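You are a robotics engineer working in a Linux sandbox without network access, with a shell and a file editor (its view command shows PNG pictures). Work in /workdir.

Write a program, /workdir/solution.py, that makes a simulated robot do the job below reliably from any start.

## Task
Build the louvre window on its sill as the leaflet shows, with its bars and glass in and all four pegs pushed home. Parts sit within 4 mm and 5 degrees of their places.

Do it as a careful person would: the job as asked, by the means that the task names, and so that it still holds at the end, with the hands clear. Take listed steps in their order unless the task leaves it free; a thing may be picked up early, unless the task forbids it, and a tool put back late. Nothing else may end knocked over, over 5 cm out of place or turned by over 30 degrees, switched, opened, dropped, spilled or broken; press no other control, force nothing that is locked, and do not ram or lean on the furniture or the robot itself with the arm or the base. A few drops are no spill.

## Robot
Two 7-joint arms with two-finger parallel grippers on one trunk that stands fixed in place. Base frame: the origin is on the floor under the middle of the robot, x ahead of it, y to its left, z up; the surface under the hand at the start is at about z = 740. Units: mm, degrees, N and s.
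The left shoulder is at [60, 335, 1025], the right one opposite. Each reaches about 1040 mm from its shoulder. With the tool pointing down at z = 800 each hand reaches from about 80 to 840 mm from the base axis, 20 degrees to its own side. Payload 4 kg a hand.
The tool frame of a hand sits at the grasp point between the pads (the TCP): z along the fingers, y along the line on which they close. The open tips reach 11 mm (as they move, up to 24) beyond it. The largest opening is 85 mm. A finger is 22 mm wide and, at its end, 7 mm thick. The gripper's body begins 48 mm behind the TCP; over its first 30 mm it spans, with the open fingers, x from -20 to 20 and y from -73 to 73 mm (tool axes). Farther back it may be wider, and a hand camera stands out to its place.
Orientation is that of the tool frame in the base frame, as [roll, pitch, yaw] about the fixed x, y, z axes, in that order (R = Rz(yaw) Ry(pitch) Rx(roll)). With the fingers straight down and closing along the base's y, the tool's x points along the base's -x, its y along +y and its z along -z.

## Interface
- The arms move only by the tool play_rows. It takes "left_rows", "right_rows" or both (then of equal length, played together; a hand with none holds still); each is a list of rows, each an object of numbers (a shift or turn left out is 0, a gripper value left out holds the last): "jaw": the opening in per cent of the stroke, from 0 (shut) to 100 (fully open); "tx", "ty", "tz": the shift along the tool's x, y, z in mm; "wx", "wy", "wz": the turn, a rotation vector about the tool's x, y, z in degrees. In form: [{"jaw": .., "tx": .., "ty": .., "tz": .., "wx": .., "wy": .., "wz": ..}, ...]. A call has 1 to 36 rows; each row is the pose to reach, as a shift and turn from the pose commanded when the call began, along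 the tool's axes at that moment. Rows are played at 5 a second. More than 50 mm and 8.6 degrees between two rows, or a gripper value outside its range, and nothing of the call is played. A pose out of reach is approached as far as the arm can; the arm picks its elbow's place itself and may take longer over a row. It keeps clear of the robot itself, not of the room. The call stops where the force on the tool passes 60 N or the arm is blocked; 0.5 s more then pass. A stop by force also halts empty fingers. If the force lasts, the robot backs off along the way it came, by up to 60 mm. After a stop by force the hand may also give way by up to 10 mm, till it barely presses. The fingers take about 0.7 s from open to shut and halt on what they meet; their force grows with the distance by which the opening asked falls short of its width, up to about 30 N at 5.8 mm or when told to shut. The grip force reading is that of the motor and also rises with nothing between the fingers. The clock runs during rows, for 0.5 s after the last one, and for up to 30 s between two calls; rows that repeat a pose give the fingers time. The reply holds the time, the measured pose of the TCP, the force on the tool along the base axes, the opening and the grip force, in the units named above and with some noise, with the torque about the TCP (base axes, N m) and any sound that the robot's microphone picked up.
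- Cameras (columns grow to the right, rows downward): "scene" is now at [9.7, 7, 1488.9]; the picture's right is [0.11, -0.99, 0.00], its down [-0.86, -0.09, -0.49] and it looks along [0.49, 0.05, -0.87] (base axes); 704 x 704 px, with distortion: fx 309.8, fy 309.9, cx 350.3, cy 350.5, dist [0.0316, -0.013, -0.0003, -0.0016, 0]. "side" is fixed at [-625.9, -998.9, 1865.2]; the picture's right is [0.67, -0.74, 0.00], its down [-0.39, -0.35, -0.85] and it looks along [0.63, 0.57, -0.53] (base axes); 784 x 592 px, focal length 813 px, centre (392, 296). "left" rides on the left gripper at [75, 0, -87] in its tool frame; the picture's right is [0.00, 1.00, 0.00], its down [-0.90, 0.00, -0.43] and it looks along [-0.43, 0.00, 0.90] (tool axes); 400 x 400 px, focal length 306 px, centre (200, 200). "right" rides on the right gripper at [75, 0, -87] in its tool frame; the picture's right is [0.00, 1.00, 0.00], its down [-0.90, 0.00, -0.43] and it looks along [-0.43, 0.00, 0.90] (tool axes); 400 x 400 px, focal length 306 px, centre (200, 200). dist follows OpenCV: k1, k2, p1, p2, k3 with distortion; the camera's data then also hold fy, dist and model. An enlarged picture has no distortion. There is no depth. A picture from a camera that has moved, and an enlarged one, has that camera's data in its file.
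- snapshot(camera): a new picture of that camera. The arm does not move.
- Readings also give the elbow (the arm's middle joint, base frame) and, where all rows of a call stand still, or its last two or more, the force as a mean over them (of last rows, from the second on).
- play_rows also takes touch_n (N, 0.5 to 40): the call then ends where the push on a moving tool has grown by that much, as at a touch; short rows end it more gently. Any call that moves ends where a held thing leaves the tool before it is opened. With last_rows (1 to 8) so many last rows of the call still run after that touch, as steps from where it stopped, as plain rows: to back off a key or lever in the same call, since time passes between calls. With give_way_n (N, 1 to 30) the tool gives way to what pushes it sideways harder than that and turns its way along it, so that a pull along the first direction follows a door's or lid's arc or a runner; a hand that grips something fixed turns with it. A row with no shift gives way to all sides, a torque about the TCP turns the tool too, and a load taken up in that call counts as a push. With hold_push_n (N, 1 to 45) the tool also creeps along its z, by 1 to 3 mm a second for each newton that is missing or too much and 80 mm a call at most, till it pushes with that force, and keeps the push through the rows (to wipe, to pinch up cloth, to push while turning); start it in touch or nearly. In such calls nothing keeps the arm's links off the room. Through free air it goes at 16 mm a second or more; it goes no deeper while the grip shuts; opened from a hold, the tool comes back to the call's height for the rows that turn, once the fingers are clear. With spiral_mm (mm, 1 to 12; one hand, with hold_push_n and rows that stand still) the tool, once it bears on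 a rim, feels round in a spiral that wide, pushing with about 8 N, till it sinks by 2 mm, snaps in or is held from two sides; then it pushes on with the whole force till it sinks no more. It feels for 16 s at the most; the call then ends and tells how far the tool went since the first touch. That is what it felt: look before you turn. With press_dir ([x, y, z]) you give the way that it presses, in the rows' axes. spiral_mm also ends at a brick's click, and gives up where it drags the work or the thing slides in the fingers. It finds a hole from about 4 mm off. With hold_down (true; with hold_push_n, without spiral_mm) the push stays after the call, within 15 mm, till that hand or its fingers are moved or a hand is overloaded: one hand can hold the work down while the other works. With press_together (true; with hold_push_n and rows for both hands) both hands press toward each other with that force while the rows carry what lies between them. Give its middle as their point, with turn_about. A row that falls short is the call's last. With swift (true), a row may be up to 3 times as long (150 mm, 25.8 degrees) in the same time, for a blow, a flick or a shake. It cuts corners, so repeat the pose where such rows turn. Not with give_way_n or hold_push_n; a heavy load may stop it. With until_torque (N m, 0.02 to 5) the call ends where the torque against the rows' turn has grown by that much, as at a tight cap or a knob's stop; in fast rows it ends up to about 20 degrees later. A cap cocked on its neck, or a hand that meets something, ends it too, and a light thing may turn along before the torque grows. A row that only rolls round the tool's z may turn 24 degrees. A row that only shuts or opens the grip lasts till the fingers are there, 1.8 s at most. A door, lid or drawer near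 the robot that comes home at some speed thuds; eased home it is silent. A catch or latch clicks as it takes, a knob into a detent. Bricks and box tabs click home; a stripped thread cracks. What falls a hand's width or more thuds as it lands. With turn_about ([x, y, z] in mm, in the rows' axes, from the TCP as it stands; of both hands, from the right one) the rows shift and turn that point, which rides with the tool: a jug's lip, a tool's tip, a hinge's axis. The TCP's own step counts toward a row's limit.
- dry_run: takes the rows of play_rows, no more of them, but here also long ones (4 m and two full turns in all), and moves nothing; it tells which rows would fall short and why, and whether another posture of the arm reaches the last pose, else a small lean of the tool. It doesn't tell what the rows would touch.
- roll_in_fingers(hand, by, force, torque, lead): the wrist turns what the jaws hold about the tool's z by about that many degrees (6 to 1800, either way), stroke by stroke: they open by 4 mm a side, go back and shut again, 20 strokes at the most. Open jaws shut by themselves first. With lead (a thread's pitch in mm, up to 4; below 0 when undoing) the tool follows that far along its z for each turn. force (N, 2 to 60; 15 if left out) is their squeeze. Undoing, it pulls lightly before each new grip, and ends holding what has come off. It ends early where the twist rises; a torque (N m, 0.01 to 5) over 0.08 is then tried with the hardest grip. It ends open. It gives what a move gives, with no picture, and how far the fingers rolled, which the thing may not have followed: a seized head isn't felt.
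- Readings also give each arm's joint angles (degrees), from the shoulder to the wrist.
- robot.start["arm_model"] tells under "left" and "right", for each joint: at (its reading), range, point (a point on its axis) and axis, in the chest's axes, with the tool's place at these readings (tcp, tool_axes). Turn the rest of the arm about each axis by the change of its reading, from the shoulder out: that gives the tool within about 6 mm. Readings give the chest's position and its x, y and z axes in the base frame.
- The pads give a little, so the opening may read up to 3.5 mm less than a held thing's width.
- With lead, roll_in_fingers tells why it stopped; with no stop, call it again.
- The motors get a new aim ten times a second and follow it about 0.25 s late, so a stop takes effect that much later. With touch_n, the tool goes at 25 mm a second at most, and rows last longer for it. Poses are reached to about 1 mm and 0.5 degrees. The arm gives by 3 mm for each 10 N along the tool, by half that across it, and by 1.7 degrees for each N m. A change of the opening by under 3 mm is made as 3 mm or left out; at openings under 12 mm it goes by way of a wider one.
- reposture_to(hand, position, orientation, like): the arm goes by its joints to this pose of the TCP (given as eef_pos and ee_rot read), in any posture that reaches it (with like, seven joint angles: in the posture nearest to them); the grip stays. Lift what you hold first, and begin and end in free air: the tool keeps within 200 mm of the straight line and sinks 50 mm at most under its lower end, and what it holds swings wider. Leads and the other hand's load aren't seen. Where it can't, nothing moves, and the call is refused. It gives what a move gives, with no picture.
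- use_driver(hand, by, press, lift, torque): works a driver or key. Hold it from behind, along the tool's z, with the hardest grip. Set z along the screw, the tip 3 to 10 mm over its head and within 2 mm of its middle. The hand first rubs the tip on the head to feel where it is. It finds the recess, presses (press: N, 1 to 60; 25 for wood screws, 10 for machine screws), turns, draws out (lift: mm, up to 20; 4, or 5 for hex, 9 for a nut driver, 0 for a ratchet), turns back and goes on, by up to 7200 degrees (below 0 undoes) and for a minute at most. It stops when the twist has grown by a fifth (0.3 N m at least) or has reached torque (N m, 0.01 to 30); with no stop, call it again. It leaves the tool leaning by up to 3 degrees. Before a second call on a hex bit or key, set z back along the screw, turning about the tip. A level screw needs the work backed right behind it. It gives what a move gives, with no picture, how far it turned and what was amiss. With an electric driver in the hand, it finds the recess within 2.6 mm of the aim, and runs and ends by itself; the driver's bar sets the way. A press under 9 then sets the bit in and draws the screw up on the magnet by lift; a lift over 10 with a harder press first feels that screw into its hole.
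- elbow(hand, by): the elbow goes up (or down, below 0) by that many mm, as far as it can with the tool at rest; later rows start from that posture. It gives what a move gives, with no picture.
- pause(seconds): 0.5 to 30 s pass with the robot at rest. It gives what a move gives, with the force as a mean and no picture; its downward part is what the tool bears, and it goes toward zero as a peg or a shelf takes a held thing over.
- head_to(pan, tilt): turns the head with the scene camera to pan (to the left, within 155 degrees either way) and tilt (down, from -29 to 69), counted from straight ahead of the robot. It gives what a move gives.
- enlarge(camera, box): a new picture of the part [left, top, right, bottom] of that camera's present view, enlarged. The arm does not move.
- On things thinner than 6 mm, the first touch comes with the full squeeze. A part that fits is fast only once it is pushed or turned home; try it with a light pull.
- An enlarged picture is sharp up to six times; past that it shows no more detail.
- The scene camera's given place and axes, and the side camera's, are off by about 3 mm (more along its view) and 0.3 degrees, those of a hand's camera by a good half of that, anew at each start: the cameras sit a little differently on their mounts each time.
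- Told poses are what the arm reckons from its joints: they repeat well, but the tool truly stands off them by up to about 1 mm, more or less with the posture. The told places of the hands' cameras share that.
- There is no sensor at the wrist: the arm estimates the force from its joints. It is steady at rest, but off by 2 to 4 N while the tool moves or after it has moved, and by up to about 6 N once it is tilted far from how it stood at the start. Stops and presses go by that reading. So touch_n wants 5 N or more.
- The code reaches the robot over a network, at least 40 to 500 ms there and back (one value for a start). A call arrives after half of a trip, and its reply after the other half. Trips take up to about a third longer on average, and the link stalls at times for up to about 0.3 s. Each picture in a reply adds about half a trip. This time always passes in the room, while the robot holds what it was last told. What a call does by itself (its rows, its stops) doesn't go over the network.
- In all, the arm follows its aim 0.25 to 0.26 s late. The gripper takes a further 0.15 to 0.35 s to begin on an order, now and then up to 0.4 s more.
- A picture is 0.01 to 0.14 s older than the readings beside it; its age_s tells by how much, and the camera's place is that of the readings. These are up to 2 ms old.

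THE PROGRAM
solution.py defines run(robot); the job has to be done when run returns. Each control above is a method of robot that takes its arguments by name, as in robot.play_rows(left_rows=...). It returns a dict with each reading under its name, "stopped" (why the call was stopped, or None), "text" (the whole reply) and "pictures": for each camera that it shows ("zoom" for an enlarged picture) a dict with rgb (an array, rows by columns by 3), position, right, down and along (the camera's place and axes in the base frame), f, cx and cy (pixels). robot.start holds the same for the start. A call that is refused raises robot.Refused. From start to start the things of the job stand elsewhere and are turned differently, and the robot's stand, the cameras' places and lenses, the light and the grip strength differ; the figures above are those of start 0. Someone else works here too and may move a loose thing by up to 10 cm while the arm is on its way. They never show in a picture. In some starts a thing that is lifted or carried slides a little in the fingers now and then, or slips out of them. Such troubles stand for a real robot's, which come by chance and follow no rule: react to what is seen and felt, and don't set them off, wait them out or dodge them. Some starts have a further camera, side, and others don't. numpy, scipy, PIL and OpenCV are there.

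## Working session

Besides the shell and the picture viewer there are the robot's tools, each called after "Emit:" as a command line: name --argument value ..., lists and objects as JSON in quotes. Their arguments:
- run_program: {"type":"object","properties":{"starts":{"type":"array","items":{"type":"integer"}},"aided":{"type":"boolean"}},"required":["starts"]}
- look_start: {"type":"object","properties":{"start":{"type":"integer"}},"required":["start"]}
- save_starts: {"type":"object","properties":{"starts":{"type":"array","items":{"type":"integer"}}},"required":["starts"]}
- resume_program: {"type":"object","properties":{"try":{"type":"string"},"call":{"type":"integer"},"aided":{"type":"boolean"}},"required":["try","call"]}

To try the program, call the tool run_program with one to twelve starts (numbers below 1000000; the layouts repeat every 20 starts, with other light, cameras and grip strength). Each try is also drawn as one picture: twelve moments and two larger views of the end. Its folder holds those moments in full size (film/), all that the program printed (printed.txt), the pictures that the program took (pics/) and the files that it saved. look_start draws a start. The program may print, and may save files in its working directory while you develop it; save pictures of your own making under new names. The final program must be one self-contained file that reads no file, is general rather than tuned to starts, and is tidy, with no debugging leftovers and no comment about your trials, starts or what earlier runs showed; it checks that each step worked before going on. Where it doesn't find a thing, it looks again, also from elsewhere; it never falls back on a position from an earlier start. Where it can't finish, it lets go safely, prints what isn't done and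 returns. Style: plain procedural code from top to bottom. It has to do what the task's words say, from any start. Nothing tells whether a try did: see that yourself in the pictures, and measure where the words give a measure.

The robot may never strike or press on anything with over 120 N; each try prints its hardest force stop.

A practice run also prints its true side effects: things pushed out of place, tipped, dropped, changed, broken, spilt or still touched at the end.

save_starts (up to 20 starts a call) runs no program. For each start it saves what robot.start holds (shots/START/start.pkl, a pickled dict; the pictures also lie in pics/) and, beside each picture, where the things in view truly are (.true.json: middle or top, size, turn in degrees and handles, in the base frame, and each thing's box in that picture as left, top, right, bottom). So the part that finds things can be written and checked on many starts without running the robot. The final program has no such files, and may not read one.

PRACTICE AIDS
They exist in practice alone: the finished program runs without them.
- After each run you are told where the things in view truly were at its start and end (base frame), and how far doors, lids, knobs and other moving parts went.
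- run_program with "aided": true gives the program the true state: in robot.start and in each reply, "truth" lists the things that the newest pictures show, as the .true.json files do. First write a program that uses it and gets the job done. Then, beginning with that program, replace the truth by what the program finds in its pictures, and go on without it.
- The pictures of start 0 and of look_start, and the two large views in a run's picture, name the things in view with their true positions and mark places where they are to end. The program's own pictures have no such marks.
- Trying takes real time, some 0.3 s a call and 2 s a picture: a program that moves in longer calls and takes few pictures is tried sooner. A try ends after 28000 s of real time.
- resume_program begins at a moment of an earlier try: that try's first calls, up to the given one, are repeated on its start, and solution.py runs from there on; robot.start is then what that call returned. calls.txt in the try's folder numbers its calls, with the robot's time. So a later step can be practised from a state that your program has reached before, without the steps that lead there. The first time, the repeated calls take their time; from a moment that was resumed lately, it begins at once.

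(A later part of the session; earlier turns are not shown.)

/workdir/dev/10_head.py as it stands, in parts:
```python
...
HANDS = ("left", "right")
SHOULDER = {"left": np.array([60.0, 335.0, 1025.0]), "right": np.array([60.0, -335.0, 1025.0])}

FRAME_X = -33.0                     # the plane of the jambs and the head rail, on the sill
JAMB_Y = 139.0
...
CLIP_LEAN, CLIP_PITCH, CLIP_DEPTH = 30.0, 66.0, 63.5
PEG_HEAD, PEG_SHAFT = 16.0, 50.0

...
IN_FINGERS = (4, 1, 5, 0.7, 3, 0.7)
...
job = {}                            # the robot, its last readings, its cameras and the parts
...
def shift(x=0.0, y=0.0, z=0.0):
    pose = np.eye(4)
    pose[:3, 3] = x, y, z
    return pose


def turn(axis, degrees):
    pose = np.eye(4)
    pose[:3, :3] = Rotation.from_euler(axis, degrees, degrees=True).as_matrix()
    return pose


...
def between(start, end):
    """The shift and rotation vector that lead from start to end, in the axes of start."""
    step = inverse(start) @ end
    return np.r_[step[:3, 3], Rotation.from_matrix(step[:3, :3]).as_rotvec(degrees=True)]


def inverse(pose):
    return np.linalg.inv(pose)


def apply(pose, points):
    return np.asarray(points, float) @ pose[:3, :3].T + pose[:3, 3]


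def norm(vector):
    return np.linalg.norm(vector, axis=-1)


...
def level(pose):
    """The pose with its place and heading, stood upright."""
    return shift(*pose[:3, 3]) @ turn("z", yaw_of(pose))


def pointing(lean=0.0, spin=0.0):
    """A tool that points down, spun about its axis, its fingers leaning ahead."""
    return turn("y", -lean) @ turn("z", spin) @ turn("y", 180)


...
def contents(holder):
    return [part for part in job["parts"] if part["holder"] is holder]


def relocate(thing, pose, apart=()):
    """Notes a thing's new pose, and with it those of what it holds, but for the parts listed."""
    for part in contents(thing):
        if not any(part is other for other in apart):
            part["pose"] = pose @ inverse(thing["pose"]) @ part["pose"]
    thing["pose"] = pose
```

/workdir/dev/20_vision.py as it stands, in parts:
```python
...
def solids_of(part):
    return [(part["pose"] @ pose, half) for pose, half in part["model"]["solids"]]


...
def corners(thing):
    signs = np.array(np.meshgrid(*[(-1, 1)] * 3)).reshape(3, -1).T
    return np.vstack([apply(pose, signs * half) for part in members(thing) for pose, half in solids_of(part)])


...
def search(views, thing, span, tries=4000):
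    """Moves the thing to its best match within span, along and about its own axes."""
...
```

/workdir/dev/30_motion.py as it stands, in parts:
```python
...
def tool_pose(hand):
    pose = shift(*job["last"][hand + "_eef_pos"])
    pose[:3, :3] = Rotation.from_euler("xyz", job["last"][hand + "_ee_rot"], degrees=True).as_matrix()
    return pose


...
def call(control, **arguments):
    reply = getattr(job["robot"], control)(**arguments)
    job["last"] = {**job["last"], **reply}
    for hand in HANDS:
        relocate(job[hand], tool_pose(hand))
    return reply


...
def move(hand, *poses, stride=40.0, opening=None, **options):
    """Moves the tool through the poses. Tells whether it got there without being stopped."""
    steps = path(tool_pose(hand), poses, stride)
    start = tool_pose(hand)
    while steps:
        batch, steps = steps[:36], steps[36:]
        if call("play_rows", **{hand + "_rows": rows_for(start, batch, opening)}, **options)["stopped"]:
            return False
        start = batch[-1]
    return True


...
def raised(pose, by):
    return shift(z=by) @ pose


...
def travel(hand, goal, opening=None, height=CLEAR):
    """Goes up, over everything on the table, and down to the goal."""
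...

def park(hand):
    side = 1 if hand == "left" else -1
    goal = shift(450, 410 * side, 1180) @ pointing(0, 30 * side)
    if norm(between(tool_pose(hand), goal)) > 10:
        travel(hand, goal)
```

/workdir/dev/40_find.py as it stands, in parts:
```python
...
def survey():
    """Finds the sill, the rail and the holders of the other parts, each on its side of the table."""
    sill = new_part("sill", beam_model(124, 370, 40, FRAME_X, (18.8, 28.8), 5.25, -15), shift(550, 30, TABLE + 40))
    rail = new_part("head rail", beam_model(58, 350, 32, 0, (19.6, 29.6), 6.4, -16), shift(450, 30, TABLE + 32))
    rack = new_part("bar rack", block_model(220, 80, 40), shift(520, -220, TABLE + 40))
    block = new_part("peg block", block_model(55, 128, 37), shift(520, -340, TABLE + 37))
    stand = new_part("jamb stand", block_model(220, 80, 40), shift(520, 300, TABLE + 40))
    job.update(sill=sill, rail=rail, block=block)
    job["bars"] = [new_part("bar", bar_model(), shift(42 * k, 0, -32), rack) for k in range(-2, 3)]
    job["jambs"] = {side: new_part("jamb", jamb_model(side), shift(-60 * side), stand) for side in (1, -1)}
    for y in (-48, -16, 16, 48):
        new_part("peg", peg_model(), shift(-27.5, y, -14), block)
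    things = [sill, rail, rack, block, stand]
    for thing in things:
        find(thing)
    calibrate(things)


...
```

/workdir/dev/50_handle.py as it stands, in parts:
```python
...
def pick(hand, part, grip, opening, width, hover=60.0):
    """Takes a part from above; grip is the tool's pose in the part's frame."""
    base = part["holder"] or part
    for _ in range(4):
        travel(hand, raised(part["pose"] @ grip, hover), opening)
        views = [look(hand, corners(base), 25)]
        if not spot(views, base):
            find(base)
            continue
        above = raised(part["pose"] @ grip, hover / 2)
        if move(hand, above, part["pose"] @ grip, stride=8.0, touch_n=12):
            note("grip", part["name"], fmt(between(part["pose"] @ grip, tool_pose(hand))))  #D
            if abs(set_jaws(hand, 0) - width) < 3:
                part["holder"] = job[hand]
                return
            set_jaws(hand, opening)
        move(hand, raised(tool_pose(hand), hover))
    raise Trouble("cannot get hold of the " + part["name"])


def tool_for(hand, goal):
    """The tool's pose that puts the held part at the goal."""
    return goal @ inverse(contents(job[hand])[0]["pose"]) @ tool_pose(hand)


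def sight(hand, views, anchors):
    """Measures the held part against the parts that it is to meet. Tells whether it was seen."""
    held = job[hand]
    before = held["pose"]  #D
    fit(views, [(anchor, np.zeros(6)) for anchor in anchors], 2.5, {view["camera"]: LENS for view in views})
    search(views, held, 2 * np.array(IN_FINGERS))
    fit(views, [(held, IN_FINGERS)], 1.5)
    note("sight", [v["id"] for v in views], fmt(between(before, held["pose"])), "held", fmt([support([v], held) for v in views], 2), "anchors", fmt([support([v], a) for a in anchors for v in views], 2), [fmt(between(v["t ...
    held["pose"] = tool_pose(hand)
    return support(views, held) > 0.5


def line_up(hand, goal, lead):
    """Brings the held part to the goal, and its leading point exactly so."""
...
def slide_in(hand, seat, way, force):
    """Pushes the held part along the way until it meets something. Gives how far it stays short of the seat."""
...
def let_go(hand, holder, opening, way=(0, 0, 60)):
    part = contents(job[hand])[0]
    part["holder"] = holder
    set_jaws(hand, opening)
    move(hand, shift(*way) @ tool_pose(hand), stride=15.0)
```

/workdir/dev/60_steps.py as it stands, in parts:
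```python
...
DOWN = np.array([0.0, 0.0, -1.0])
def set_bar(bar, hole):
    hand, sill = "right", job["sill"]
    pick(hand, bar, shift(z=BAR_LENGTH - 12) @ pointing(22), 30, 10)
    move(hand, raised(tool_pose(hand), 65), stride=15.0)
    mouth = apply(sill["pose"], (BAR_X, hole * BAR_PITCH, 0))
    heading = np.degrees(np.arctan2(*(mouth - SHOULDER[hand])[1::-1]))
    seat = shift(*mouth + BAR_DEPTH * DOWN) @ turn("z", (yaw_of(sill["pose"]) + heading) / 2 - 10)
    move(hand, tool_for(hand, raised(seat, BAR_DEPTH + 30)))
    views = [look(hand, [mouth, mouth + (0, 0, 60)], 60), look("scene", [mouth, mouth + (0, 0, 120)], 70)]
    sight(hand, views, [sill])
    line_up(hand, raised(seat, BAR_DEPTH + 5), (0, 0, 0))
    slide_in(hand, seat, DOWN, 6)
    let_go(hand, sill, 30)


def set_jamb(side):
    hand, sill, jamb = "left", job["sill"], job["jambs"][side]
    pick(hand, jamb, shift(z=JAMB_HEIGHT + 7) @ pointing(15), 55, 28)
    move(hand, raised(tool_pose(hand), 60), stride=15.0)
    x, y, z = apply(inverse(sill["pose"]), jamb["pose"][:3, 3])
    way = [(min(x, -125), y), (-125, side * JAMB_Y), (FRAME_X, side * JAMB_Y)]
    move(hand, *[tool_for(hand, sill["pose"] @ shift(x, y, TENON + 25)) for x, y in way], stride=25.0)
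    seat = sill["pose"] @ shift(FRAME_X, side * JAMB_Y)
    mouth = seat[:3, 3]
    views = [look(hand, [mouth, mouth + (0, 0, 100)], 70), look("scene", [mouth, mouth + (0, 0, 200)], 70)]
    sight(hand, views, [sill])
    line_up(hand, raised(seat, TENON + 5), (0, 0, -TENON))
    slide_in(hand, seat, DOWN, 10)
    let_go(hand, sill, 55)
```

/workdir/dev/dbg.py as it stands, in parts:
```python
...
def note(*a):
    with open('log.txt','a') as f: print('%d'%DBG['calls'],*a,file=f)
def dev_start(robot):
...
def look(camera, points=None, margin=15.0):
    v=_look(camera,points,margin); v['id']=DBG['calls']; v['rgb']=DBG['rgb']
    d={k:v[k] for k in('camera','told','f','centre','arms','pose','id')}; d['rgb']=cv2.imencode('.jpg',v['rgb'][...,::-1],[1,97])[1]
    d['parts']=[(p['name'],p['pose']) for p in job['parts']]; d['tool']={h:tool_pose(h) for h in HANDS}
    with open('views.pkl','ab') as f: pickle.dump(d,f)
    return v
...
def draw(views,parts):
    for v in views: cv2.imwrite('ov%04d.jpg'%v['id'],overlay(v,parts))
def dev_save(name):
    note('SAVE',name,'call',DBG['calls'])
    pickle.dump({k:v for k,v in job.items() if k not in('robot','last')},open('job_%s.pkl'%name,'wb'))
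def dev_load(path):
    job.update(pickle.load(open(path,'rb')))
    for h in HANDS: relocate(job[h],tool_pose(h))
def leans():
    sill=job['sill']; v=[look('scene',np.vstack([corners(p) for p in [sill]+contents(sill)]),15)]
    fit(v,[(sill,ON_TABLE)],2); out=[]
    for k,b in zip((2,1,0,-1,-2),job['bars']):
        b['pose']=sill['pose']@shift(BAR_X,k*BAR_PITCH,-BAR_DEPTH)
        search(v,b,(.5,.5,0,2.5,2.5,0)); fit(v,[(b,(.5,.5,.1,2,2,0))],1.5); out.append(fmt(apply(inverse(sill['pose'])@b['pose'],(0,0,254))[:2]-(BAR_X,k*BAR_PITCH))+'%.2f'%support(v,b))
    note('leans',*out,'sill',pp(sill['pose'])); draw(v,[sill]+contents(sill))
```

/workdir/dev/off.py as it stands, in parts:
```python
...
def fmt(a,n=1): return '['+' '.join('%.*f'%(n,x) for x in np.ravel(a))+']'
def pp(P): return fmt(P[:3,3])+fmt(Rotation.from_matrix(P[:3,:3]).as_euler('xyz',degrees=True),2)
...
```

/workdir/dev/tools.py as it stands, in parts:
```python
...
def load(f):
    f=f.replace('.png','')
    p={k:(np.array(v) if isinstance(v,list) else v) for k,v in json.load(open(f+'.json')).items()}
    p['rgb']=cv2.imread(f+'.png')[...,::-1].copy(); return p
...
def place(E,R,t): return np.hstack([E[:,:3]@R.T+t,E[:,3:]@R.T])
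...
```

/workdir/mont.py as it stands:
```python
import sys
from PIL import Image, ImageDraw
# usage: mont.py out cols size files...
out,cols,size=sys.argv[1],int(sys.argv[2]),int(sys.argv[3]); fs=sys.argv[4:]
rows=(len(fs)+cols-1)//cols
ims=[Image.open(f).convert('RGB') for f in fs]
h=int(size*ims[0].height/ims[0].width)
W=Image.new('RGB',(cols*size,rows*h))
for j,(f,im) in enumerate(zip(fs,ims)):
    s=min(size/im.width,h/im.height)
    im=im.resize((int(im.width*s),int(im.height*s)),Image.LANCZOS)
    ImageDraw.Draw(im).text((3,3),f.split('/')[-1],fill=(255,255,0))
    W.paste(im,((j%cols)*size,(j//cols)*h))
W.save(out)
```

```bash
cd /workdir/runs/008_start21; sed -n '19,$p' log.txt | grep -v '> play' | cut -c1-200; python /workdir/mont.py /tmp/a.png 3 560 $(ls ov* | tail -6)
```

```text
33 spot bar rack [33] [455.8 -201.7 780.0][-0.00 0.00 -8.58] [0.1 -0.3 0.0 -0.0 -0.0 0.0] 0.95
34 grip bar [-0.9 -0.4 -0.1 -0.1 0.3 -0.2]
39 sight [38, 39] [-2.5 0.6 0.9 -0.1 0.5 -0.2] held [1.00 1.00] anchors [1.00 1.00] ['[0.56 -0.06 0.15 -0.00 0.03 0.02]', '[-0.01 0.12 -0.08 0.02 0.00 -0.01]']
41 lined [0.05 -0.16 -0.05] [0.11 0.25 -0.02] [37.1, 49.4, -31.7, 43.1, 40.1, 77.3, 130.4]
42 in [1.07 0.31 0.95 0.20 0.15 0.02] [2.3 2.2 1.2]
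46 spot bar rack [46] [455.7 -201.6 780.0][-0.00 0.00 -8.58] [-0.1 0.1 0.0 0.0 -0.0 0.0] 0.96
47 grip bar [-0.6 0.2 -0.4 -0.1 -0.1 0.0]
52 sight [51, 52] [-2.8 0.6 -0.1 -0.6 0.5 -1.4] held [1.00 1.00] anchors [1.00 1.00] ['[0.47 -0.19 0.06 0.01 0.02 0.02]', '[-0.03 0.21 0.06 0.01 0.00 -0.00]']
53 lined [-0.25 -0.40 0.32] [-0.06 0.10 0.38] [32.4, 44.3, -31.6, 53.5, 38.9, 73.1, 127.4]
54 in [0.17 -0.53 1.12 -0.06 0.10 0.38] [1.2 0.6 0.6]
58 spot bar rack [58] [455.8 -201.9 780.0][-0.00 0.00 -8.60] [0.2 -0.3 0.0 -0.0 -0.0 -0.0] 0.97
59 grip bar [-0.4 0.3 0.3 0.0 0.1 -0.2]
64 sight [63, 64] [-5.9 1.0 1.2 -0.6 1.5 -1.4] held [1.00 1.00] anchors [1.00 1.00] ['[0.38 -0.07 0.02 0.00 0.02 0.01]', '[-0.02 0.27 -0.14 0.01 0.00 0.00]']
67 lined [-0.24 -0.37 0.91] [0.18 0.49 0.12] [27.3, 39.0, -31.6, 64.0, 38.1, 67.6, 125.4]
68 in [0.41 0.22 0.62 0.18 0.39 0.12] [1.8 0.7 1.6]
72 spot bar rack [72] [455.6 -201.6 780.0][-0.00 0.00 -8.77] [-0.2 0.3 0.0 0.0 -0.0 -0.2] 0.99
73 grip bar [-0.3 -0.0 0.3 0.1 -0.0 0.2]
78 sight [77, 78] [-5.0 0.7 1.2 0.4 1.1 1.1] held [1.00 1.00] anchors [1.00 1.00] ['[0.65 0.00 0.13 -0.00 0.03 0.02]', '[-0.07 0.21 0.07 0.01 -0.00 0.01]']
81 lined [-0.88 1.03 -0.02] [-0.06 0.15 0.00] [21.8, 35.0, -32.6, 71.5, 36.8, 63.6, 127.5]
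82 in [0.60 0.52 0.39 -0.06 0.05 0.00] [1.6 1.3 0.8]
86 spot bar rack [86] [455.9 -201.6 780.0][-0.00 0.00 -8.67] [0.3 0.1 0.0 -0.0 -0.0 0.1] 1.00
87 grip bar [0.2 -0.4 0.2 -0.1 0.1 0.1]
92 sight [91, 92] [-5.4 0.3 1.2 0.5 1.4 1.4] held [1.00 0.91] anchors [0.96 1.00] ['[0.57 0.13 0.08 -0.01 0.03 0.01]', '[-0.06 0.14 -0.09 0.01 -0.00 0.00]']
95 lined [-0.16 -0.81 1.01] [0.14 0.41 0.04] [15.6, 31.3, -33.6, 77.8, 35.2, 60.3, 129.3]
96 in [1.93 -0.04 1.05 0.15 -0.09 0.04] [1.8 2.2 2.3]
100 leans [-4.8 -4.6]1.00 [-5.5 5.9]0.99 [-5.5 -5.5]0.99 [0.6 0.6]0.99 [-3.8 -1.1]0.97 sill [602.3 60.7 780.0][0.00 0.00 -1.98]
100 SAVE bars call 100
102 spot jamb stand [102] [524.5 310.7 780.0][0.00 -0.00 3.11] [-0.1 0.3 -0.0 0.0 -0.0 -0.1] 0.99
103 grip jamb [-0.2 0.3 0.4 0.1 0.3 -0.1]
108 sight [107, 108] [-1.0 1.4 2.8 0.2 0.1 -0.4] held [0.99 0.91] anchors [1.00 1.00] ['[-0.57 -0.06 0.27 -0.00 -0.02 -0.03]', '[0.01 0.08 -0.04 0.00 0.00 -0.01]']
111 lined [-0.59 0.35 0.75] [0.15 0.05 -0.18] [-3.8, 23.9, -30.4, 83.9, 19.7, 62.5, 152.2]
112 in [0.04 0.35 -2.05 0.25 0.05 -0.15] [-2.1 0.1 3.5]
116 spot jamb stand [116] [524.0 311.1 780.0][0.00 -0.00 3.14] [-0.4 0.4 -0.0 0.0 0.0 0.0] 1.00
117 grip jamb [-0.3 0.1 -0.8 0.0 -0.1 0.0]
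122 sight [121, 122] [2.9 -0.1 11.0 0.1 -0.6 0.7] held [0.94 0.94] anchors [1.00 1.00] ['[-0.44 -0.22 0.19 0.01 -0.02 -0.03]', '[-0.05 0.10 -0.05 0.01 -0.00 0.01]']
125 lined [-0.01 -0.72 0.22] [0.19 0.12 0.07] [31.3, 44.8, -33.3, 47.2, 34.3, 84.7, 125.9]
126 in [-0.05 -0.32 -0.68 0.19 0.02 0.17] [-0.2 0.3 3.2]
130 leans [10.8 -0.2]0.96 [-5.3 6.1]1.00 [-5.6 -5.5]0.99 [0.6 0.6]0.97 [-3.8 -1.1]0.95 sill [602.3 60.6 780.0][0.00 0.00 -1.99]
130 SAVE jambs call 130
```

View /tmp/a.png

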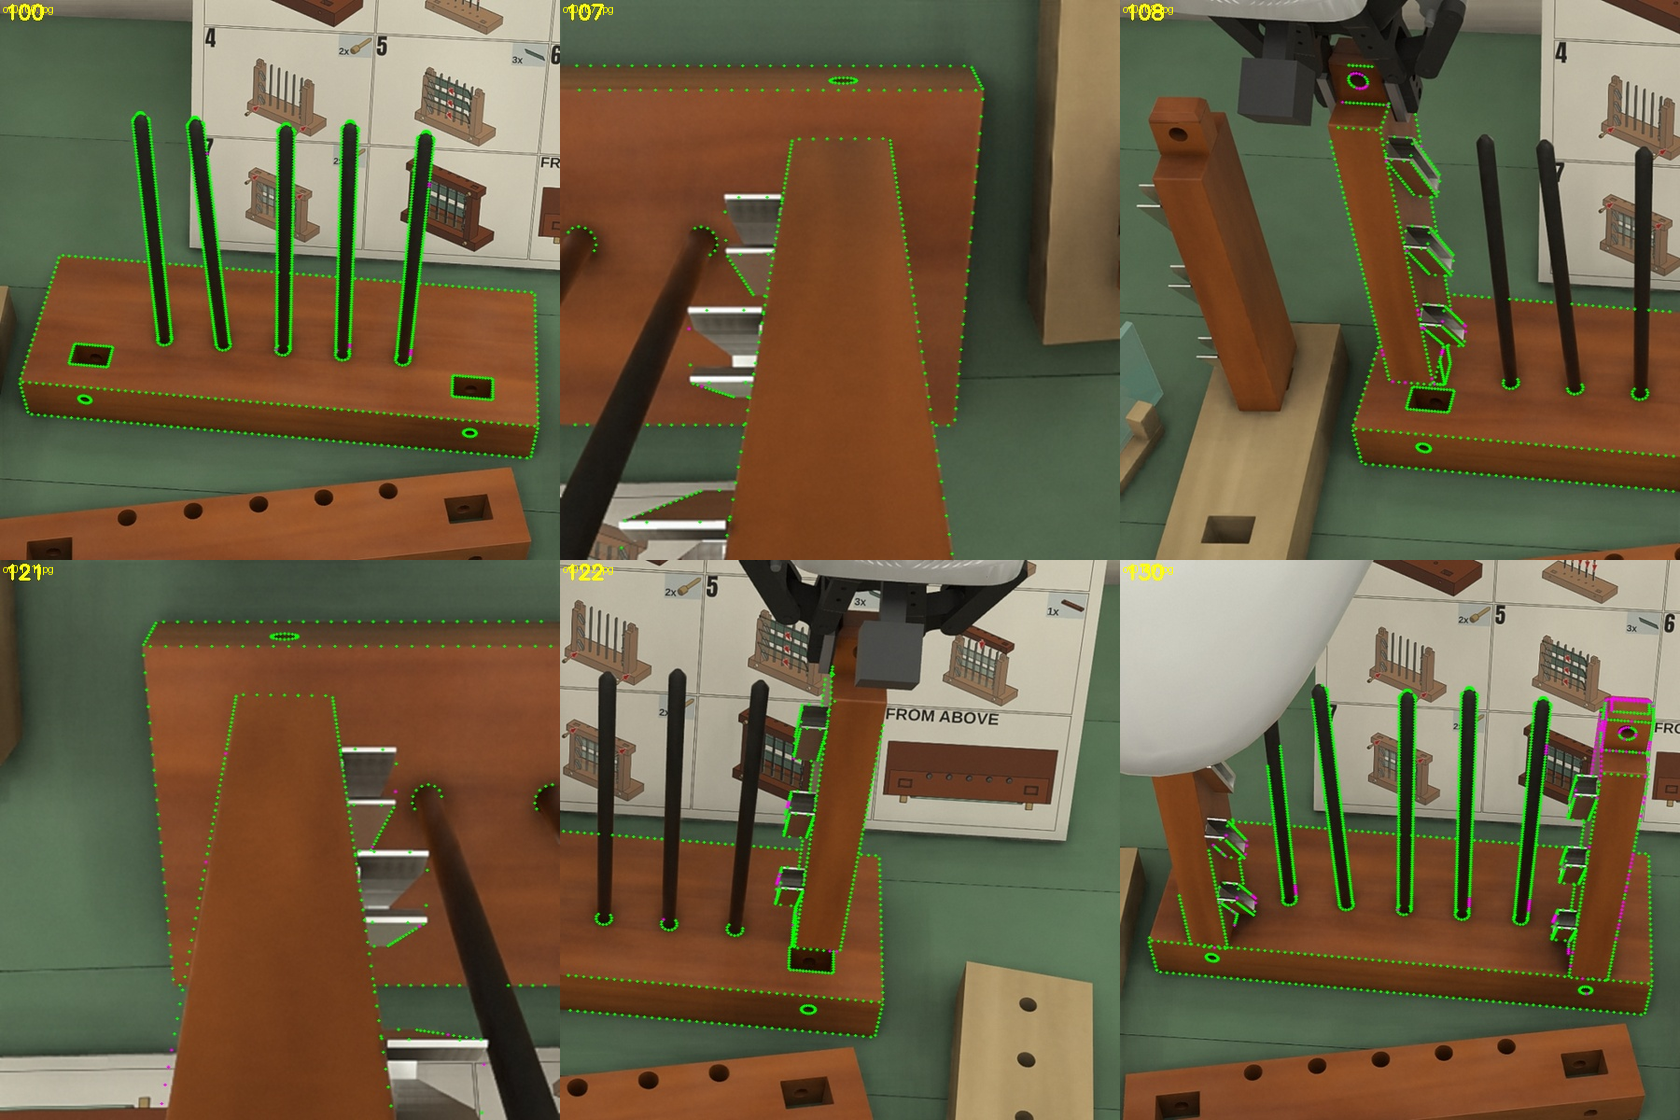

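```bash
cd /workdir; python - <<'E'
exec(open('/workdir/dev/off.py').read())
import json
def wr(P,h='right'): return norm(apply(P,(0,0,-309.5))-SHOULDER[h])
def boxd(pts,pose,half): q=np.abs(apply(inverse(pose),pts))-half; return (norm(np.maximum(q,0))+np.minimum(q.max(1),0)).min()
for n in range(20):
    T={}
    for f in glob.glob('shots/%d/pics/*.true.json'%n)+glob.glob('shots/%d/*.true.json'%n):
        d=json.load(open(f)); d=d if isinstance(d,list) else d.get('things',d.get('truth'))
        for t in d: T.setdefault(t['name'],{})[tuple(t['centre'])]=t
    pegs=sorted(T['frame peg'].values(),key=lambda t:t['centre'][1]); bars=list(T['burglar bar'].values())
    c=np.mean([b['centre'] for b in bars],0); rack=shift(c[0],c[1],760)@turn('z',bars[0]['yaw']+90)
    out=[]
    for p in pegs:
        P=shift(*p['centre'])@turn('z',p['yaw']+90)@shift(-17)
        best=None
        for L,R in [(l,r) for l in(14,10,6) for r in(0,10,-10,20,-20,28,-28)]:
            G=turn('x',R)@shift(-17,0,13)@pointing(L)
            d=min(wr(P@shift(-b)@G) for b in(0,56))
            tips=np.array([(x,y,z) for x in(-11,11) for y in(-19,19) for z in(24,10,-5)])
            cl=min(boxd(apply(P@shift(-b)@G,tips*(1,1 if b==0 else .77,1)),rack,np.array([110,40,20])) for b in range(0,57,4))
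            if d>255 and cl>2: best=(L,R,int(d),int(cl)); break
        out.append(best)
    print(n,len(bars),pegs[0]['centre'],pegs[0]['yaw']+90,out)
E
```

```text
0 5 [586.0, -414.0, 763.0] -25.0 [(14, 0, 380, 104), (14, 0, 394, 76), (14, 0, 409, 47), (14, 0, 427, 20)]
1 5 [378.0, -407.0, 763.0] -27.0 [(14, -28, 273, 125), (14, -20, 268, 95), (14, -20, 295, 63), (14, -10, 278, 35)]
2 5 [541.0, -427.0, 763.0] 24.0 [(14, 0, 370, 169), (14, 0, 346, 141), (14, 0, 324, 112), (14, 0, 303, 84)]
3 5 [498.0, -390.0, 763.0] 20.0 [(14, 0, 308, 128), (14, 0, 288, 98), (14, 0, 270, 68), (14, 0, 255, 38)]
4 5 [627.0, -339.0, 763.0] 2.0 [(14, 0, 405, 61), (14, 0, 405, 29), None, None]
5 5 [618.0, -399.0, 763.0] -16.0 [(14, 0, 403, 108), (14, 0, 411, 76), (14, 0, 422, 44), (14, 0, 434, 14)]
6 5 [531.0, -396.0, 763.0] -5.0 [(14, 0, 314, 124), (14, 0, 314, 92), (14, 0, 317, 60), (14, 0, 323, 28)]
7 5 [468.0, -397.0, 763.0] 29.0 [(14, 0, 303, 146), (14, 0, 277, 118), (14, 10, 295, 88), (14, 10, 269, 59)]
8 5 [595.0, -394.0, 763.0] -20.0 [(14, 0, 383, 98), (14, 0, 395, 67), (14, 0, 409, 36), (14, 0, 425, 6)]
9 5 [650.0, -416.0, 763.0] 22.0 [(14, 0, 462, 163), (14, 0, 442, 133), (14, 0, 424, 103), (14, 0, 407, 72)]
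10 5 [408.0, -393.0, 763.0] -28.0 [(14, -20, 279, 96), (14, -10, 265, 66), (14, -10, 290, 34), (14, 0, 273, 6)]
11 5 [481.0, -386.0, 763.0] -22.0 [(14, 0, 273, 89), (14, 0, 287, 59), (14, 0, 305, 29), None]
12 5 [592.0, -389.0, 763.0] -23.0 [(14, 0, 383, 80), (14, 0, 397, 50), (14, 0, 414, 19), None]
13 5 [513.0, -423.0, 763.0] 11.0 [(14, 0, 318, 157), (14, 0, 301, 126), (14, 0, 288, 95), (14, 0, 278, 63)]
14 5 [415.0, -392.0, 763.0] -20.0 [(14, -20, 259, 115), (14, -20, 281, 83), (14, -10, 268, 54), (14, -10, 291, 22)]
15 5 [611.0, -397.0, 763.0] -5.0 [(14, 0, 393, 115), (14, 0, 393, 83), (14, 0, 396, 51), (14, 0, 401, 18)]
16 5 [602.0, -431.0, 763.0] 22.0 [(14, 0, 423, 161), (14, 0, 401, 133), (14, 0, 381, 104), (14, 0, 363, 75)]
17 5 [482.0, -405.0, 763.0] 30.0 [(14, 0, 322, 151), (14, 0, 295, 124), (14, 0, 270, 98), (14, 10, 286, 70)]
18 5 [534.0, -419.0, 763.0] -18.0 [(14, 0, 323, 115), (14, 0, 331, 83), (14, 0, 342, 51), (14, 0, 355, 19)]
19 5 [423.0, -406.0, 763.0] 18.0 [(14, 10, 286, 137), (14, 10, 260, 108), (14, 20, 275, 83), (14, 28, 279, 65)]
```

```bash
cd /workdir; cat > dev/lay.py <<'E'
import json,glob
def layout(n):
    T={}
    for f in glob.glob('/workdir/shots/%d/pics/*.true.json'%n)+glob.glob('/workdir/shots/%d/*.true.json'%n):
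        d=json.load(open(f)); d=d if isinstance(d,list) else d.get('things',d.get('truth'))
        for t in d: T.setdefault(t['name'],{})[tuple(t['centre'])]=t
    return {k:list(v.values()) for k,v in T.items()}
E
python - <<'E'
exec(open('/workdir/dev/off.py').read()); exec(open('/workdir/dev/lay.py').read())
def boxd(pts,pose,half): q=np.abs(apply(inverse(pose),pts))-half; return (norm(np.maximum(q,0))+np.minimum(q.max(1),0)).min()
for n in (4,11,12,8,10):
    T=layout(n)
    pegs=sorted(T['frame peg'],key=lambda t:t['centre'][1]); bars=T['burglar bar']
    c=np.mean([b['centre'] for b in bars],0); rack=shift(c[0],c[1],760)@turn('z',bars[0]['yaw']+90); print(n,pp(rack))
    for p in pegs[2:]:
        P=shift(*p['centre'])@turn('z',p['yaw']+90)@shift(-17); G=shift(-17,0,13)@pointing(14)
        tips=np.array([(x,y,z) for x in(-11,11) for y in(-14.5,0,14.5) for z in(24,10,-5)])
        print('   ',p['centre'],fmt([boxd(apply(P@shift(-b)@G,tips),rack,np.array([110,40,40])) for b in range(0,57,8)]))
E
python mont.py /tmp/a.png 3 600 shots/4/pics/*right.png shots/11/pics/*right.png shots/12/pics/*right.png
```

```text
4 [462.4 -220.6 760.0][0.00 0.00 0.00]
    [625.0, -275.0, 763.0] [6.4 1.8 1.8 2.1 1.8 1.9 2.2 2.5]
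    [624.0, -243.0, 763.0] [5.2 -2.8 -10.8 -18.7 -23.1 -29.2 -29.1 -28.8]
11 [499.2 -211.6 760.0][0.00 0.00 -4.00]
    [506.0, -327.0, 763.0] [46.7 44.2 41.7 39.3 36.8 34.3 31.8 29.4]
    [518.0, -297.0, 763.0] [15.9 13.4 11.0 8.5 6.0 3.6 1.1 -1.4]
12 [497.8 -214.0 760.0][0.00 0.00 -6.00]
    [617.0, -330.0, 763.0] [35.6 33.3 30.9 28.6 26.3 23.9 21.6 19.3]
    [629.0, -301.0, 763.0] [5.5 3.2 0.9 -1.5 -3.8 -6.2 -8.5 -10.8]
8 [530.2 -208.4 760.0][0.00 0.00 -6.00]
    [617.0, -334.0, 763.0] [50.7 48.7 46.8 44.9 42.9 41.0 39.1 37.1]
    [628.0, -304.0, 763.0] [19.7 17.7 15.8 13.9 11.9 10.0 8.1 6.1]
10 [527.4 -223.0 760.0][0.00 0.00 0.00]
    [438.0, -336.0, 763.0] [40.8 40.3 40.4 40.5 40.3 40.6 42.3 45.5]
    [453.0, -308.0, 763.0] [10.7 8.6 8.8 9.4 8.5 9.9 15.5 22.5]
```

View /tmp/a.png

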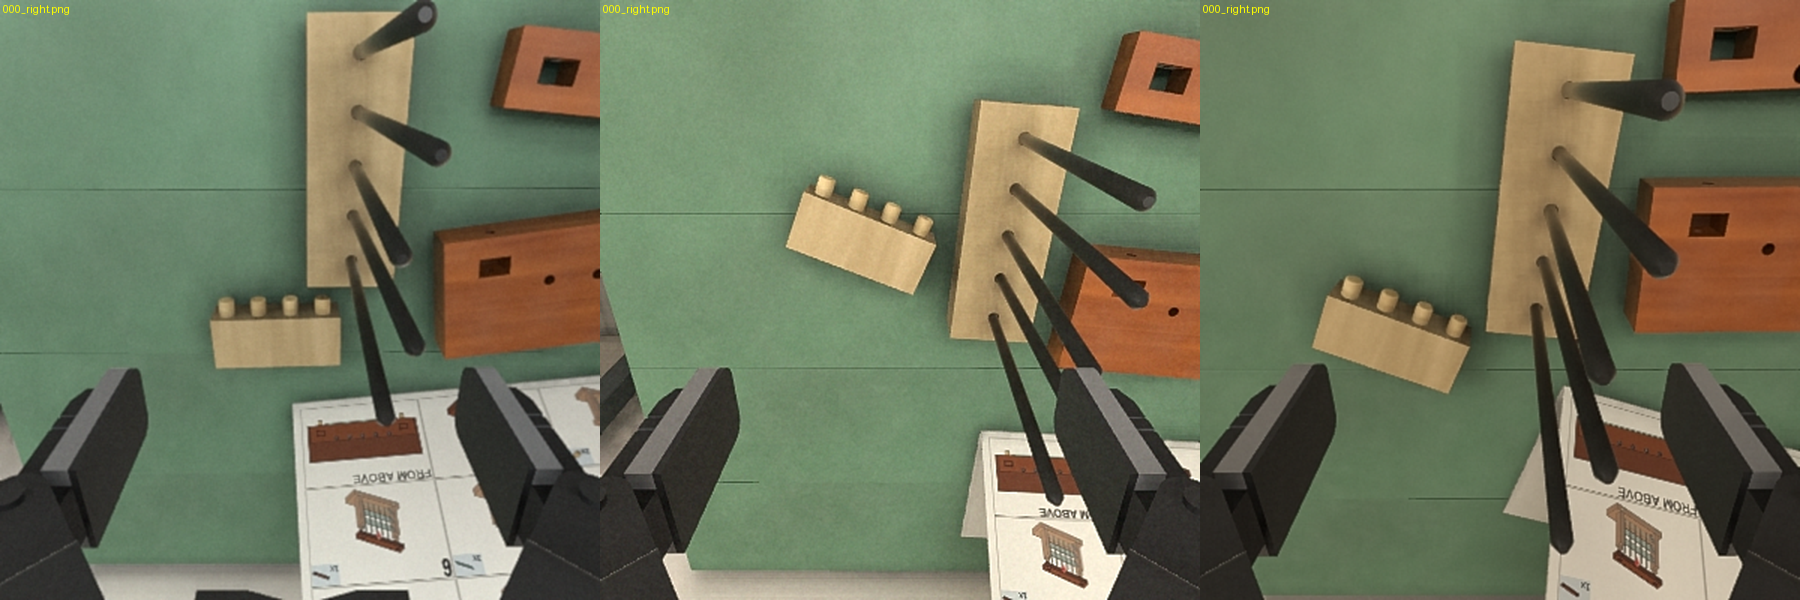

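```bash
cd /workdir; python - <<'E'
s=open('dev/30_motion.py').read()
a=s.index('def park(')
s=s[:a]+'''def park(hand):
    """Puts the arm out of the way, its elbow out of the head's view."""
    side = 1 if hand == "left" else -1
    goal = shift(450, 410 * side, 1180) @ pointing(0, 30 * side)
    if norm(between(tool_pose(hand), goal)) > 10:
        travel(hand, goal)
    if side * job["last"][hand + "_elbow"][1] < 320:
        call("reposture_to", hand=hand, position=goal[:3, 3].tolist(), orientation=[180.0, 0.0, side * -150.0],
             like=[-19.0 * side, 12.0, -10.0 * side, 68.0, 2.0 * side, 100.0, 160.0 if side > 0 else 20.0])
        note("reposture", hand, job["last"][hand + "_joint angles"], pp(tool_pose(hand)))  #D


def easiest(hand, poses):
    """The first of the poses that leaves the arm neither stretched nor folded, or the nearest to that."""
    def strain(pose):
        reach = norm(apply(pose, (0, 0, -WRIST)) - SHOULDER[hand])
        return max(265 - reach, reach - 680, 0)
    return min(poses, key=strain)
'''
s=s.replace('''        start = batch[-1]
    return True''','''        start = batch[-1]
    if norm(between(poses[-1], tool_pose(hand))) > 3: note("SHORT", hand, fmt(between(poses[-1], tool_pose(hand))), job["last"][hand + "_joint angles"])  #D
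    return True''')
open('dev/30_motion.py','w').write(s)
s=open('dev/10_head.py').read()
s=s.replace('''FRAME_X = -33.0''','''WRIST = 309.5                       # from the grasp point back to the wrist

FRAME_X = -33.0''').replace('''1025.0])}

WRIST''','''1025.0])}
WRIST''')
open('dev/10_head.py','w').write(s)
s=open('dev/50_handle.py').read()
s=s.replace('''grip is the tool's pose in the part's frame."""''','''grip() gives the tool's pose for the part's present place."""''').replace('part["pose"] @ grip','grip()')
s=s.replace("search(views, held, 2 * np.array(IN_FINGERS))","search(views, held, (10, 2, 20, 1, 5, 1))")
open('dev/50_handle.py','w').write(s)
s=open('dev/60_steps.py').read()
s=s.replace('pick(hand, bar, shift','pick(hand, bar, lambda: bar["pose"] @ shift').replace('pick(hand, jamb, shift','pick(hand, jamb, lambda: jamb["pose"] @ shift')
s+='''

def pick_rail():
    rail = job["rail"]
    pick("left", rail, lambda: rail["pose"] @ shift(z=-6) @ pointing(0, 90), 85, 58, hover=150)


def clear_rail():
    """Lays the head rail far enough from the sill for the pegs to go in."""
    hand, rail, sill = "left", job["rail"], job["sill"]
    if apply(inverse(sill["pose"]), corners(rail))[:, 0].max() < -62 - PEG_ROOM:
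        return
    pick_rail()
    aside = apply(inverse(sill["pose"]), rail["pose"][:3, 3])[1]
    seat = sill["pose"] @ shift(-62 - PEG_ROOM - 31, aside, -8)
    move(hand, raised(tool_pose(hand), 12), tool_for(hand, raised(seat, 12)), stride=15.0)
    slide_in(hand, seat, DOWN, 8)
    let_go(hand, None, 85)


def room_for_pegs():
    """The least shift of the peg block that lets the fingers draw each peg out past the bar rack."""
    block, (rack, half) = job["block"], solids_of(job["rack"])[0]
    sweep = [(x, y, 0) for x in range(-86, 1, 4) for y in (-19, 0, 19)]
    points = np.vstack([corners(block)] + [apply(peg["pose"], sweep) for peg in contents(block)])
    for step in sorted(((x, y, 0) for x in range(-44, 45, 4) for y in range(-44, 1, 4)), key=np.linalg.norm):
        if (np.abs(apply(inverse(rack), points + step)) - half)[:, :2].max(1).min() > 3:
            return step
    return 0, 0, 0


def peg_grip(hand, pose):
    """The tool's pose round the head of a peg that lies so, rolled about the peg as far as the arm needs."""
    rolls = (0, -10, 10, -20, 20, -28, 28)
    return easiest(hand, [level(pose) @ turn("x", roll) @ shift(-17, 0, 13) @ pointing(14) for roll in rolls])


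def fetch_peg(hand):
    block = job["block"]
    peg = contents(block)[0]
    out = lambda: peg["pose"] @ shift(-PEG_SHAFT - 6)
    pick(hand, peg, lambda: peg["pose"] @ inverse(out()) @ peg_grip(hand, out()), 24, 15, hover=100)
    aside = shift(*room_for_pegs())
    note("aside", fmt(aside[:3, 3]), job["last"][hand + "_joint angles"])  #D
    relocate(block, aside @ block["pose"])
    move(hand, aside @ tool_pose(hand), tool_for(hand, aside @ out()), stride=6.0)
    return peg
'''
open('dev/60_steps.py','w').write(s)
s=open('dev/10_head.py').read()
s=s.replace("PEG_HEAD, PEG_SHAFT = 16.0, 50.0","PEG_HEAD, PEG_SHAFT, PEG_ROOM = 16.0, 50.0, 105.0")
open('dev/10_head.py','w').write(s)
s=open('dev/40_find.py').read()
s=s.replace("block=block)","rack=rack, block=block)")
open('dev/40_find.py','w').write(s)
E
cat > dev/t6.py <<'E'
def run(robot):
    job.clear(); job.update(robot=robot,last=dict(robot.start),parts=[]); dev_start(robot)
    dev_load('/workdir/runs/008_start21/job_jambs.pkl'); job['rack']=job['parts'][2]
    note(job['last']['right_joint angles'],job['last']['right_elbow'],job['last']['left_joint angles'],job['last']['left_elbow'])
    sill=job['sill']
    for s in(1,-1): job['jambs'][s]['pose']=sill['pose']@shift(FRAME_X,s*JAMB_Y)
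    park('left'); clear_rail(); park('left')
    hand='right'; peg=fetch_peg(hand)
    seat=sill['pose']@shift(-62,-JAMB_Y,-15); way=seat[:3,0]
    hover=seat@shift(-PEG_SHAFT-12)
    travel(hand,peg_grip(hand,hover))
    mouth=seat[:3,3]
    views=[look(hand),look('scene',[mouth],90)]
    sight(hand,views,[sill])
    seat=seat@turn('x',between(level(peg['pose']),peg['pose'])[3])
    line_up(hand,seat@shift(-PEG_SHAFT-3),(PEG_SHAFT,0,0))
    dev_save('peg')
    for i in range(11):
        move(hand,shift(*way*4)@tool_pose(hand),stride=2); note(fmt(between(seat,peg['pose'])),fmt(job['last']['right_force']))
    draw([look(hand)],[peg,sill])
    let_go(hand,sill,24,(0,0,30)); draw([look(hand)],[peg,sill])
    dev_save('peg2')
    seat=level(seat)
    tip=np.array([11,0,24])
    P=seat@shift(-PEG_HEAD-22)@pointing(30)@shift(11,0,-24)
    move(hand,raised(P,25),opening=0); move(hand,P,stride=10)
    for i in range(14):
        move(hand,shift(*way*2)@tool_pose(hand),stride=2); note(fmt(apply(inverse(seat)@tool_pose(hand),(-11,0,24))),fmt(job['last']['right_force']),job['last']['text'].split('head pan')[1][20:])
    move(hand,shift(*-way*30)@tool_pose(hand)); move(hand,raised(tool_pose(hand),40),opening=85); draw([look(hand)],[sill])
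    park(hand); leans()
E
./build.sh dev/t6.py; python - <<'E'
exec(open('/workdir/dev/off.py').read())
print(pointing(30)[:3,:3]@np.array([-11,0,24]))
E
```

```text
903 solution.py
[ 21.53   0.   -15.28]
```

Emit:
resume_program --try "008_start21" --call 129

```text
start 21: the program ran to its end; ended at 313 s after 60 calls; force stops 0; side effects: none; picture: runs/009_start21/film.png
truly, at the start (base frame, mm): window sill middle [602.0, 60.0, 760.0], turned -92.0 degrees; left jamb middle [464.0, 300.0, 885.0], turned -87.0 degrees; right jamb middle [583.0, 319.0, 885.0], turned -87.0 degrees; burglar bar middle [372.0, -192.0, 875.0], turned -99.0 degrees; burglar bar middle [415.0, -193.0, 875.0], turned -99.0 degrees; burglar bar middle [455.0, -205.0, 875.0], turned -99.0 degrees; burglar bar middle [498.0, -206.0, 875.0], turned -99.0 degrees; burglar bar middle [537.0, -217.0, 875.0], turned -99.0 degrees; glass blade middle [488.0, 497.0, 788.0], turned -14.0 degrees; glass blade middle [479.0, 463.0, 788.0], turned -14.0 degrees; glass blade middle [470.0, 428.0, 788.0], turned -14.0 degrees; head rail middle [443.0, 63.0, 756.0], turned -79.0 degrees; frame peg middle [421.0, -322.0, 763.0], turned -117.0 degrees; frame peg middle [407.0, -350.0, 763.0], turned -117.0 degrees; frame peg middle [393.0, -379.0, 763.0], turned -117.0 degrees; frame peg middle [378.0, -407.0, 763.0], turned -117.0 degrees
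truly, at the end (base frame, mm): window sill middle [602.0, 60.0, 760.0], turned -92.0 degrees; left jamb middle [573.0, 193.0, 885.0], turned -92.0 degrees; right jamb middle [564.0, -71.0, 885.0], turned -92.0 degrees; burglar bar middle [589.0, 146.0, 877.0], turned -84.0 degrees; burglar bar middle [588.0, 107.0, 877.0], turned -82.0 degrees; burglar bar middle [586.0, 58.0, 877.0], turned -84.0 degrees; burglar bar middle [588.0, 17.0, 877.0], turned -83.0 degrees; burglar bar middle [584.0, -28.0, 877.0], turned -84.0 degrees; glass blade middle [488.0, 497.0, 788.0], turned -14.0 degrees; glass blade middle [479.0, 463.0, 788.0], turned -14.0 degrees; glass blade middle [470.0, 428.0, 788.0], turned -14.0 degrees; head rail middle [404.0, 63.0, 756.0], turned -92.0 degrees; frame peg middle [418.0, -328.0, 763.0], turned -117.0 degrees; frame peg middle [404.0, -357.0, 763.0], turned -117.0 degrees; frame peg middle [390.0, -385.0, 763.0], turned 63.0 degrees; frame peg middle [552.0, -78.0, 764.0], turned -92.0 degrees
```

```bash
cd /workdir/runs/009_start21; cut -c1-220 log.txt; python /workdir/mont.py /tmp/a.png 3 560 $(ls ov* | tail -6)
```

```text
0 [-29.2, 14.0, -25.1, 66.8, 6.1, 100.4, 156.2] [143.9, -384.0, 1434.0] [42.5, 52.6, -28.3, 3.5, 37.7, 113.6, 141.8] [308.8, 110.0, 1282.9]
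1 SHORT left [144.8 -478.8 15.1 4.0 -13.9 31.0] [42.9, 52.9, -28.1, 2.1, 37.9, 114.2, 142.3]
2 reposture left [-19.3, 12.5, -10.2, 67.7, 2.2, 99.9, 159.8] [449.9 410.3 1180.7][-179.90 0.00 -150.10]
4 spot head rail [4] [442.6 63.7 772.0][-0.00 0.00 10.79] [-0.7 0.4 -0.0 0.0 -0.0 0.0] 0.97
5 grip head rail [-0.1 0.4 0.1 0.0 -0.0 -0.0]
8    > play_rows ('l', '[404.3 64.7 765.7]', '[-1.6 -0.6 -1.3]', 57.9) stopped in row 10 (left hand): the force on the tool changed by as much as was asked; the commanded pose now lies on the row's line, as far along as 
8 in [0.27 -0.60 -0.20 0.10 0.10 -0.02] [-1.6 -0.6 -1.3]
13 spot peg block [13] [411.1 -368.5 777.0][-0.00 -0.00 -26.50] [0.4 0.2 -0.0 0.0 0.0 -0.0] 0.97
14    > play_rows ('r', '[354.1 -385.7 789.6]', '[-0.4 2.3 6.0]', 22.5) stopped in row 15 (right hand): the force on the tool changed by as much as was asked; the commanded pose now lies on the row's line, as far along a
17 spot peg block [17] [406.3 -377.0 777.0][-0.00 -0.00 -26.64] [-0.5 -9.8 -0.0 0.0 0.0 -0.1] 0.96
18 grip peg [0.6 0.8 -0.5 -0.2 0.5 -0.0]
19 aside [0.0 0.0 0.0] [2.0, 41.4, -21.6, 133.8, 70.5, 46.2, 69.3]
23 sight [22, 23] [-0.1 1.0 -3.2 1.0 1.7 -0.4] held [0.99 0.00] anchors [0.96 0.99] ['[0.46 -0.66 0.27 0.02 0.01 -0.01]', '[0.04 0.09 -0.14 0.00 0.01 0.01]']
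24 lined [0.08 -0.38 0.30] [0.19 -0.10 -0.10] [22.8, 42.1, -22.8, 111.8, 59.4, 29.4, 86.1]
24 SAVE peg call 24
25 [-48.5 -0.6 0.6 0.2 -0.1 -0.1] [-0.2 0.2 -0.2]
26 [-45.0 -0.2 0.5 0.2 -0.1 -0.1] [-1.4 1.3 -0.3]
27 [-40.4 -0.8 0.2 0.2 -0.1 -0.1] [0.3 -0.7 -0.7]
28 [-36.9 -0.2 0.4 0.2 -0.1 -0.1] [0.1 0.1 0.0]
29 [-32.2 -0.4 0.4 0.2 -0.1 -0.1] [-1.3 1.3 -0.8]
30 [-28.6 -0.4 0.7 0.2 -0.1 -0.1] [-0.9 0.8 0.4]
31 [-24.6 -0.5 0.3 0.2 -0.1 -0.1] [-2.7 1.7 0.7]
32 [-20.4 -0.4 -0.2 0.2 -0.1 -0.1] [-0.7 1.0 -0.4]
33 [-16.4 -1.0 0.0 0.2 -0.1 -0.2] [-0.8 1.8 1.0]
34 [-12.5 -0.2 -0.0 0.1 -0.2 -0.1] [-1.7 2.8 1.6]
35 [-8.4 -0.1 0.7 0.2 -0.5 0.1] [-2.9 0.1 1.4]
39 SAVE peg2 call 39
42 [-36.5 -0.3 -0.5] [1.4 2.2 0.3] 
43 [-34.5 -0.0 -0.5] [1.3 0.5 0.3] 
44 [-32.4 -0.1 -0.4] [1.4 0.9 1.3] 
45 [-30.1 -0.5 -0.5] [1.1 2.1 1.6] 
46 [-28.0 -0.4 -0.4] [-0.8 0.6 0.5] 
47 [-26.1 -0.1 -0.4] [0.3 2.0 1.3] 
48 [-24.1 0.0 -0.6] [1.4 1.6 -0.5] 
49 [-21.9 -0.1 -0.4] [1.5 2.2 0.7] 
50 [-20.7 0.2 -0.5] [0.6 1.5 1.1] 
51 [-18.2 -0.8 -0.4] [-0.4 1.2 0.1] 
52 [-16.2 -0.4 -0.6] [0.1 1.7 1.1] 
53 [-15.9 -0.0 -0.4] [-2.3 1.4 2.1] 
54 [-15.8 0.1 -0.5] [-4.9 0.5 3.2] 
55    > play_rows ('r', '[498.5 -75.0 779.9]', '[-7.9 0.8 4.3]', 0.0) 
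55 [-15.6 0.0 -0.5] [-7.9 0.8 4.3] 
56 SHORT right [-3.7 0.1 2.7 0.1 -0.4 0.2] [44.1, 40.2, -1.4, 121.9, 99.1, 22.6, 37.7]
60 leans [-5.1 -4.6]0.94 [-5.6 6.1]0.97 [-5.6 -5.8]0.97 [0.6 0.6]0.96 [-4.2 -1.3]0.92 sill [602.5 60.6 780.0][0.00 0.00 -1.90]
```

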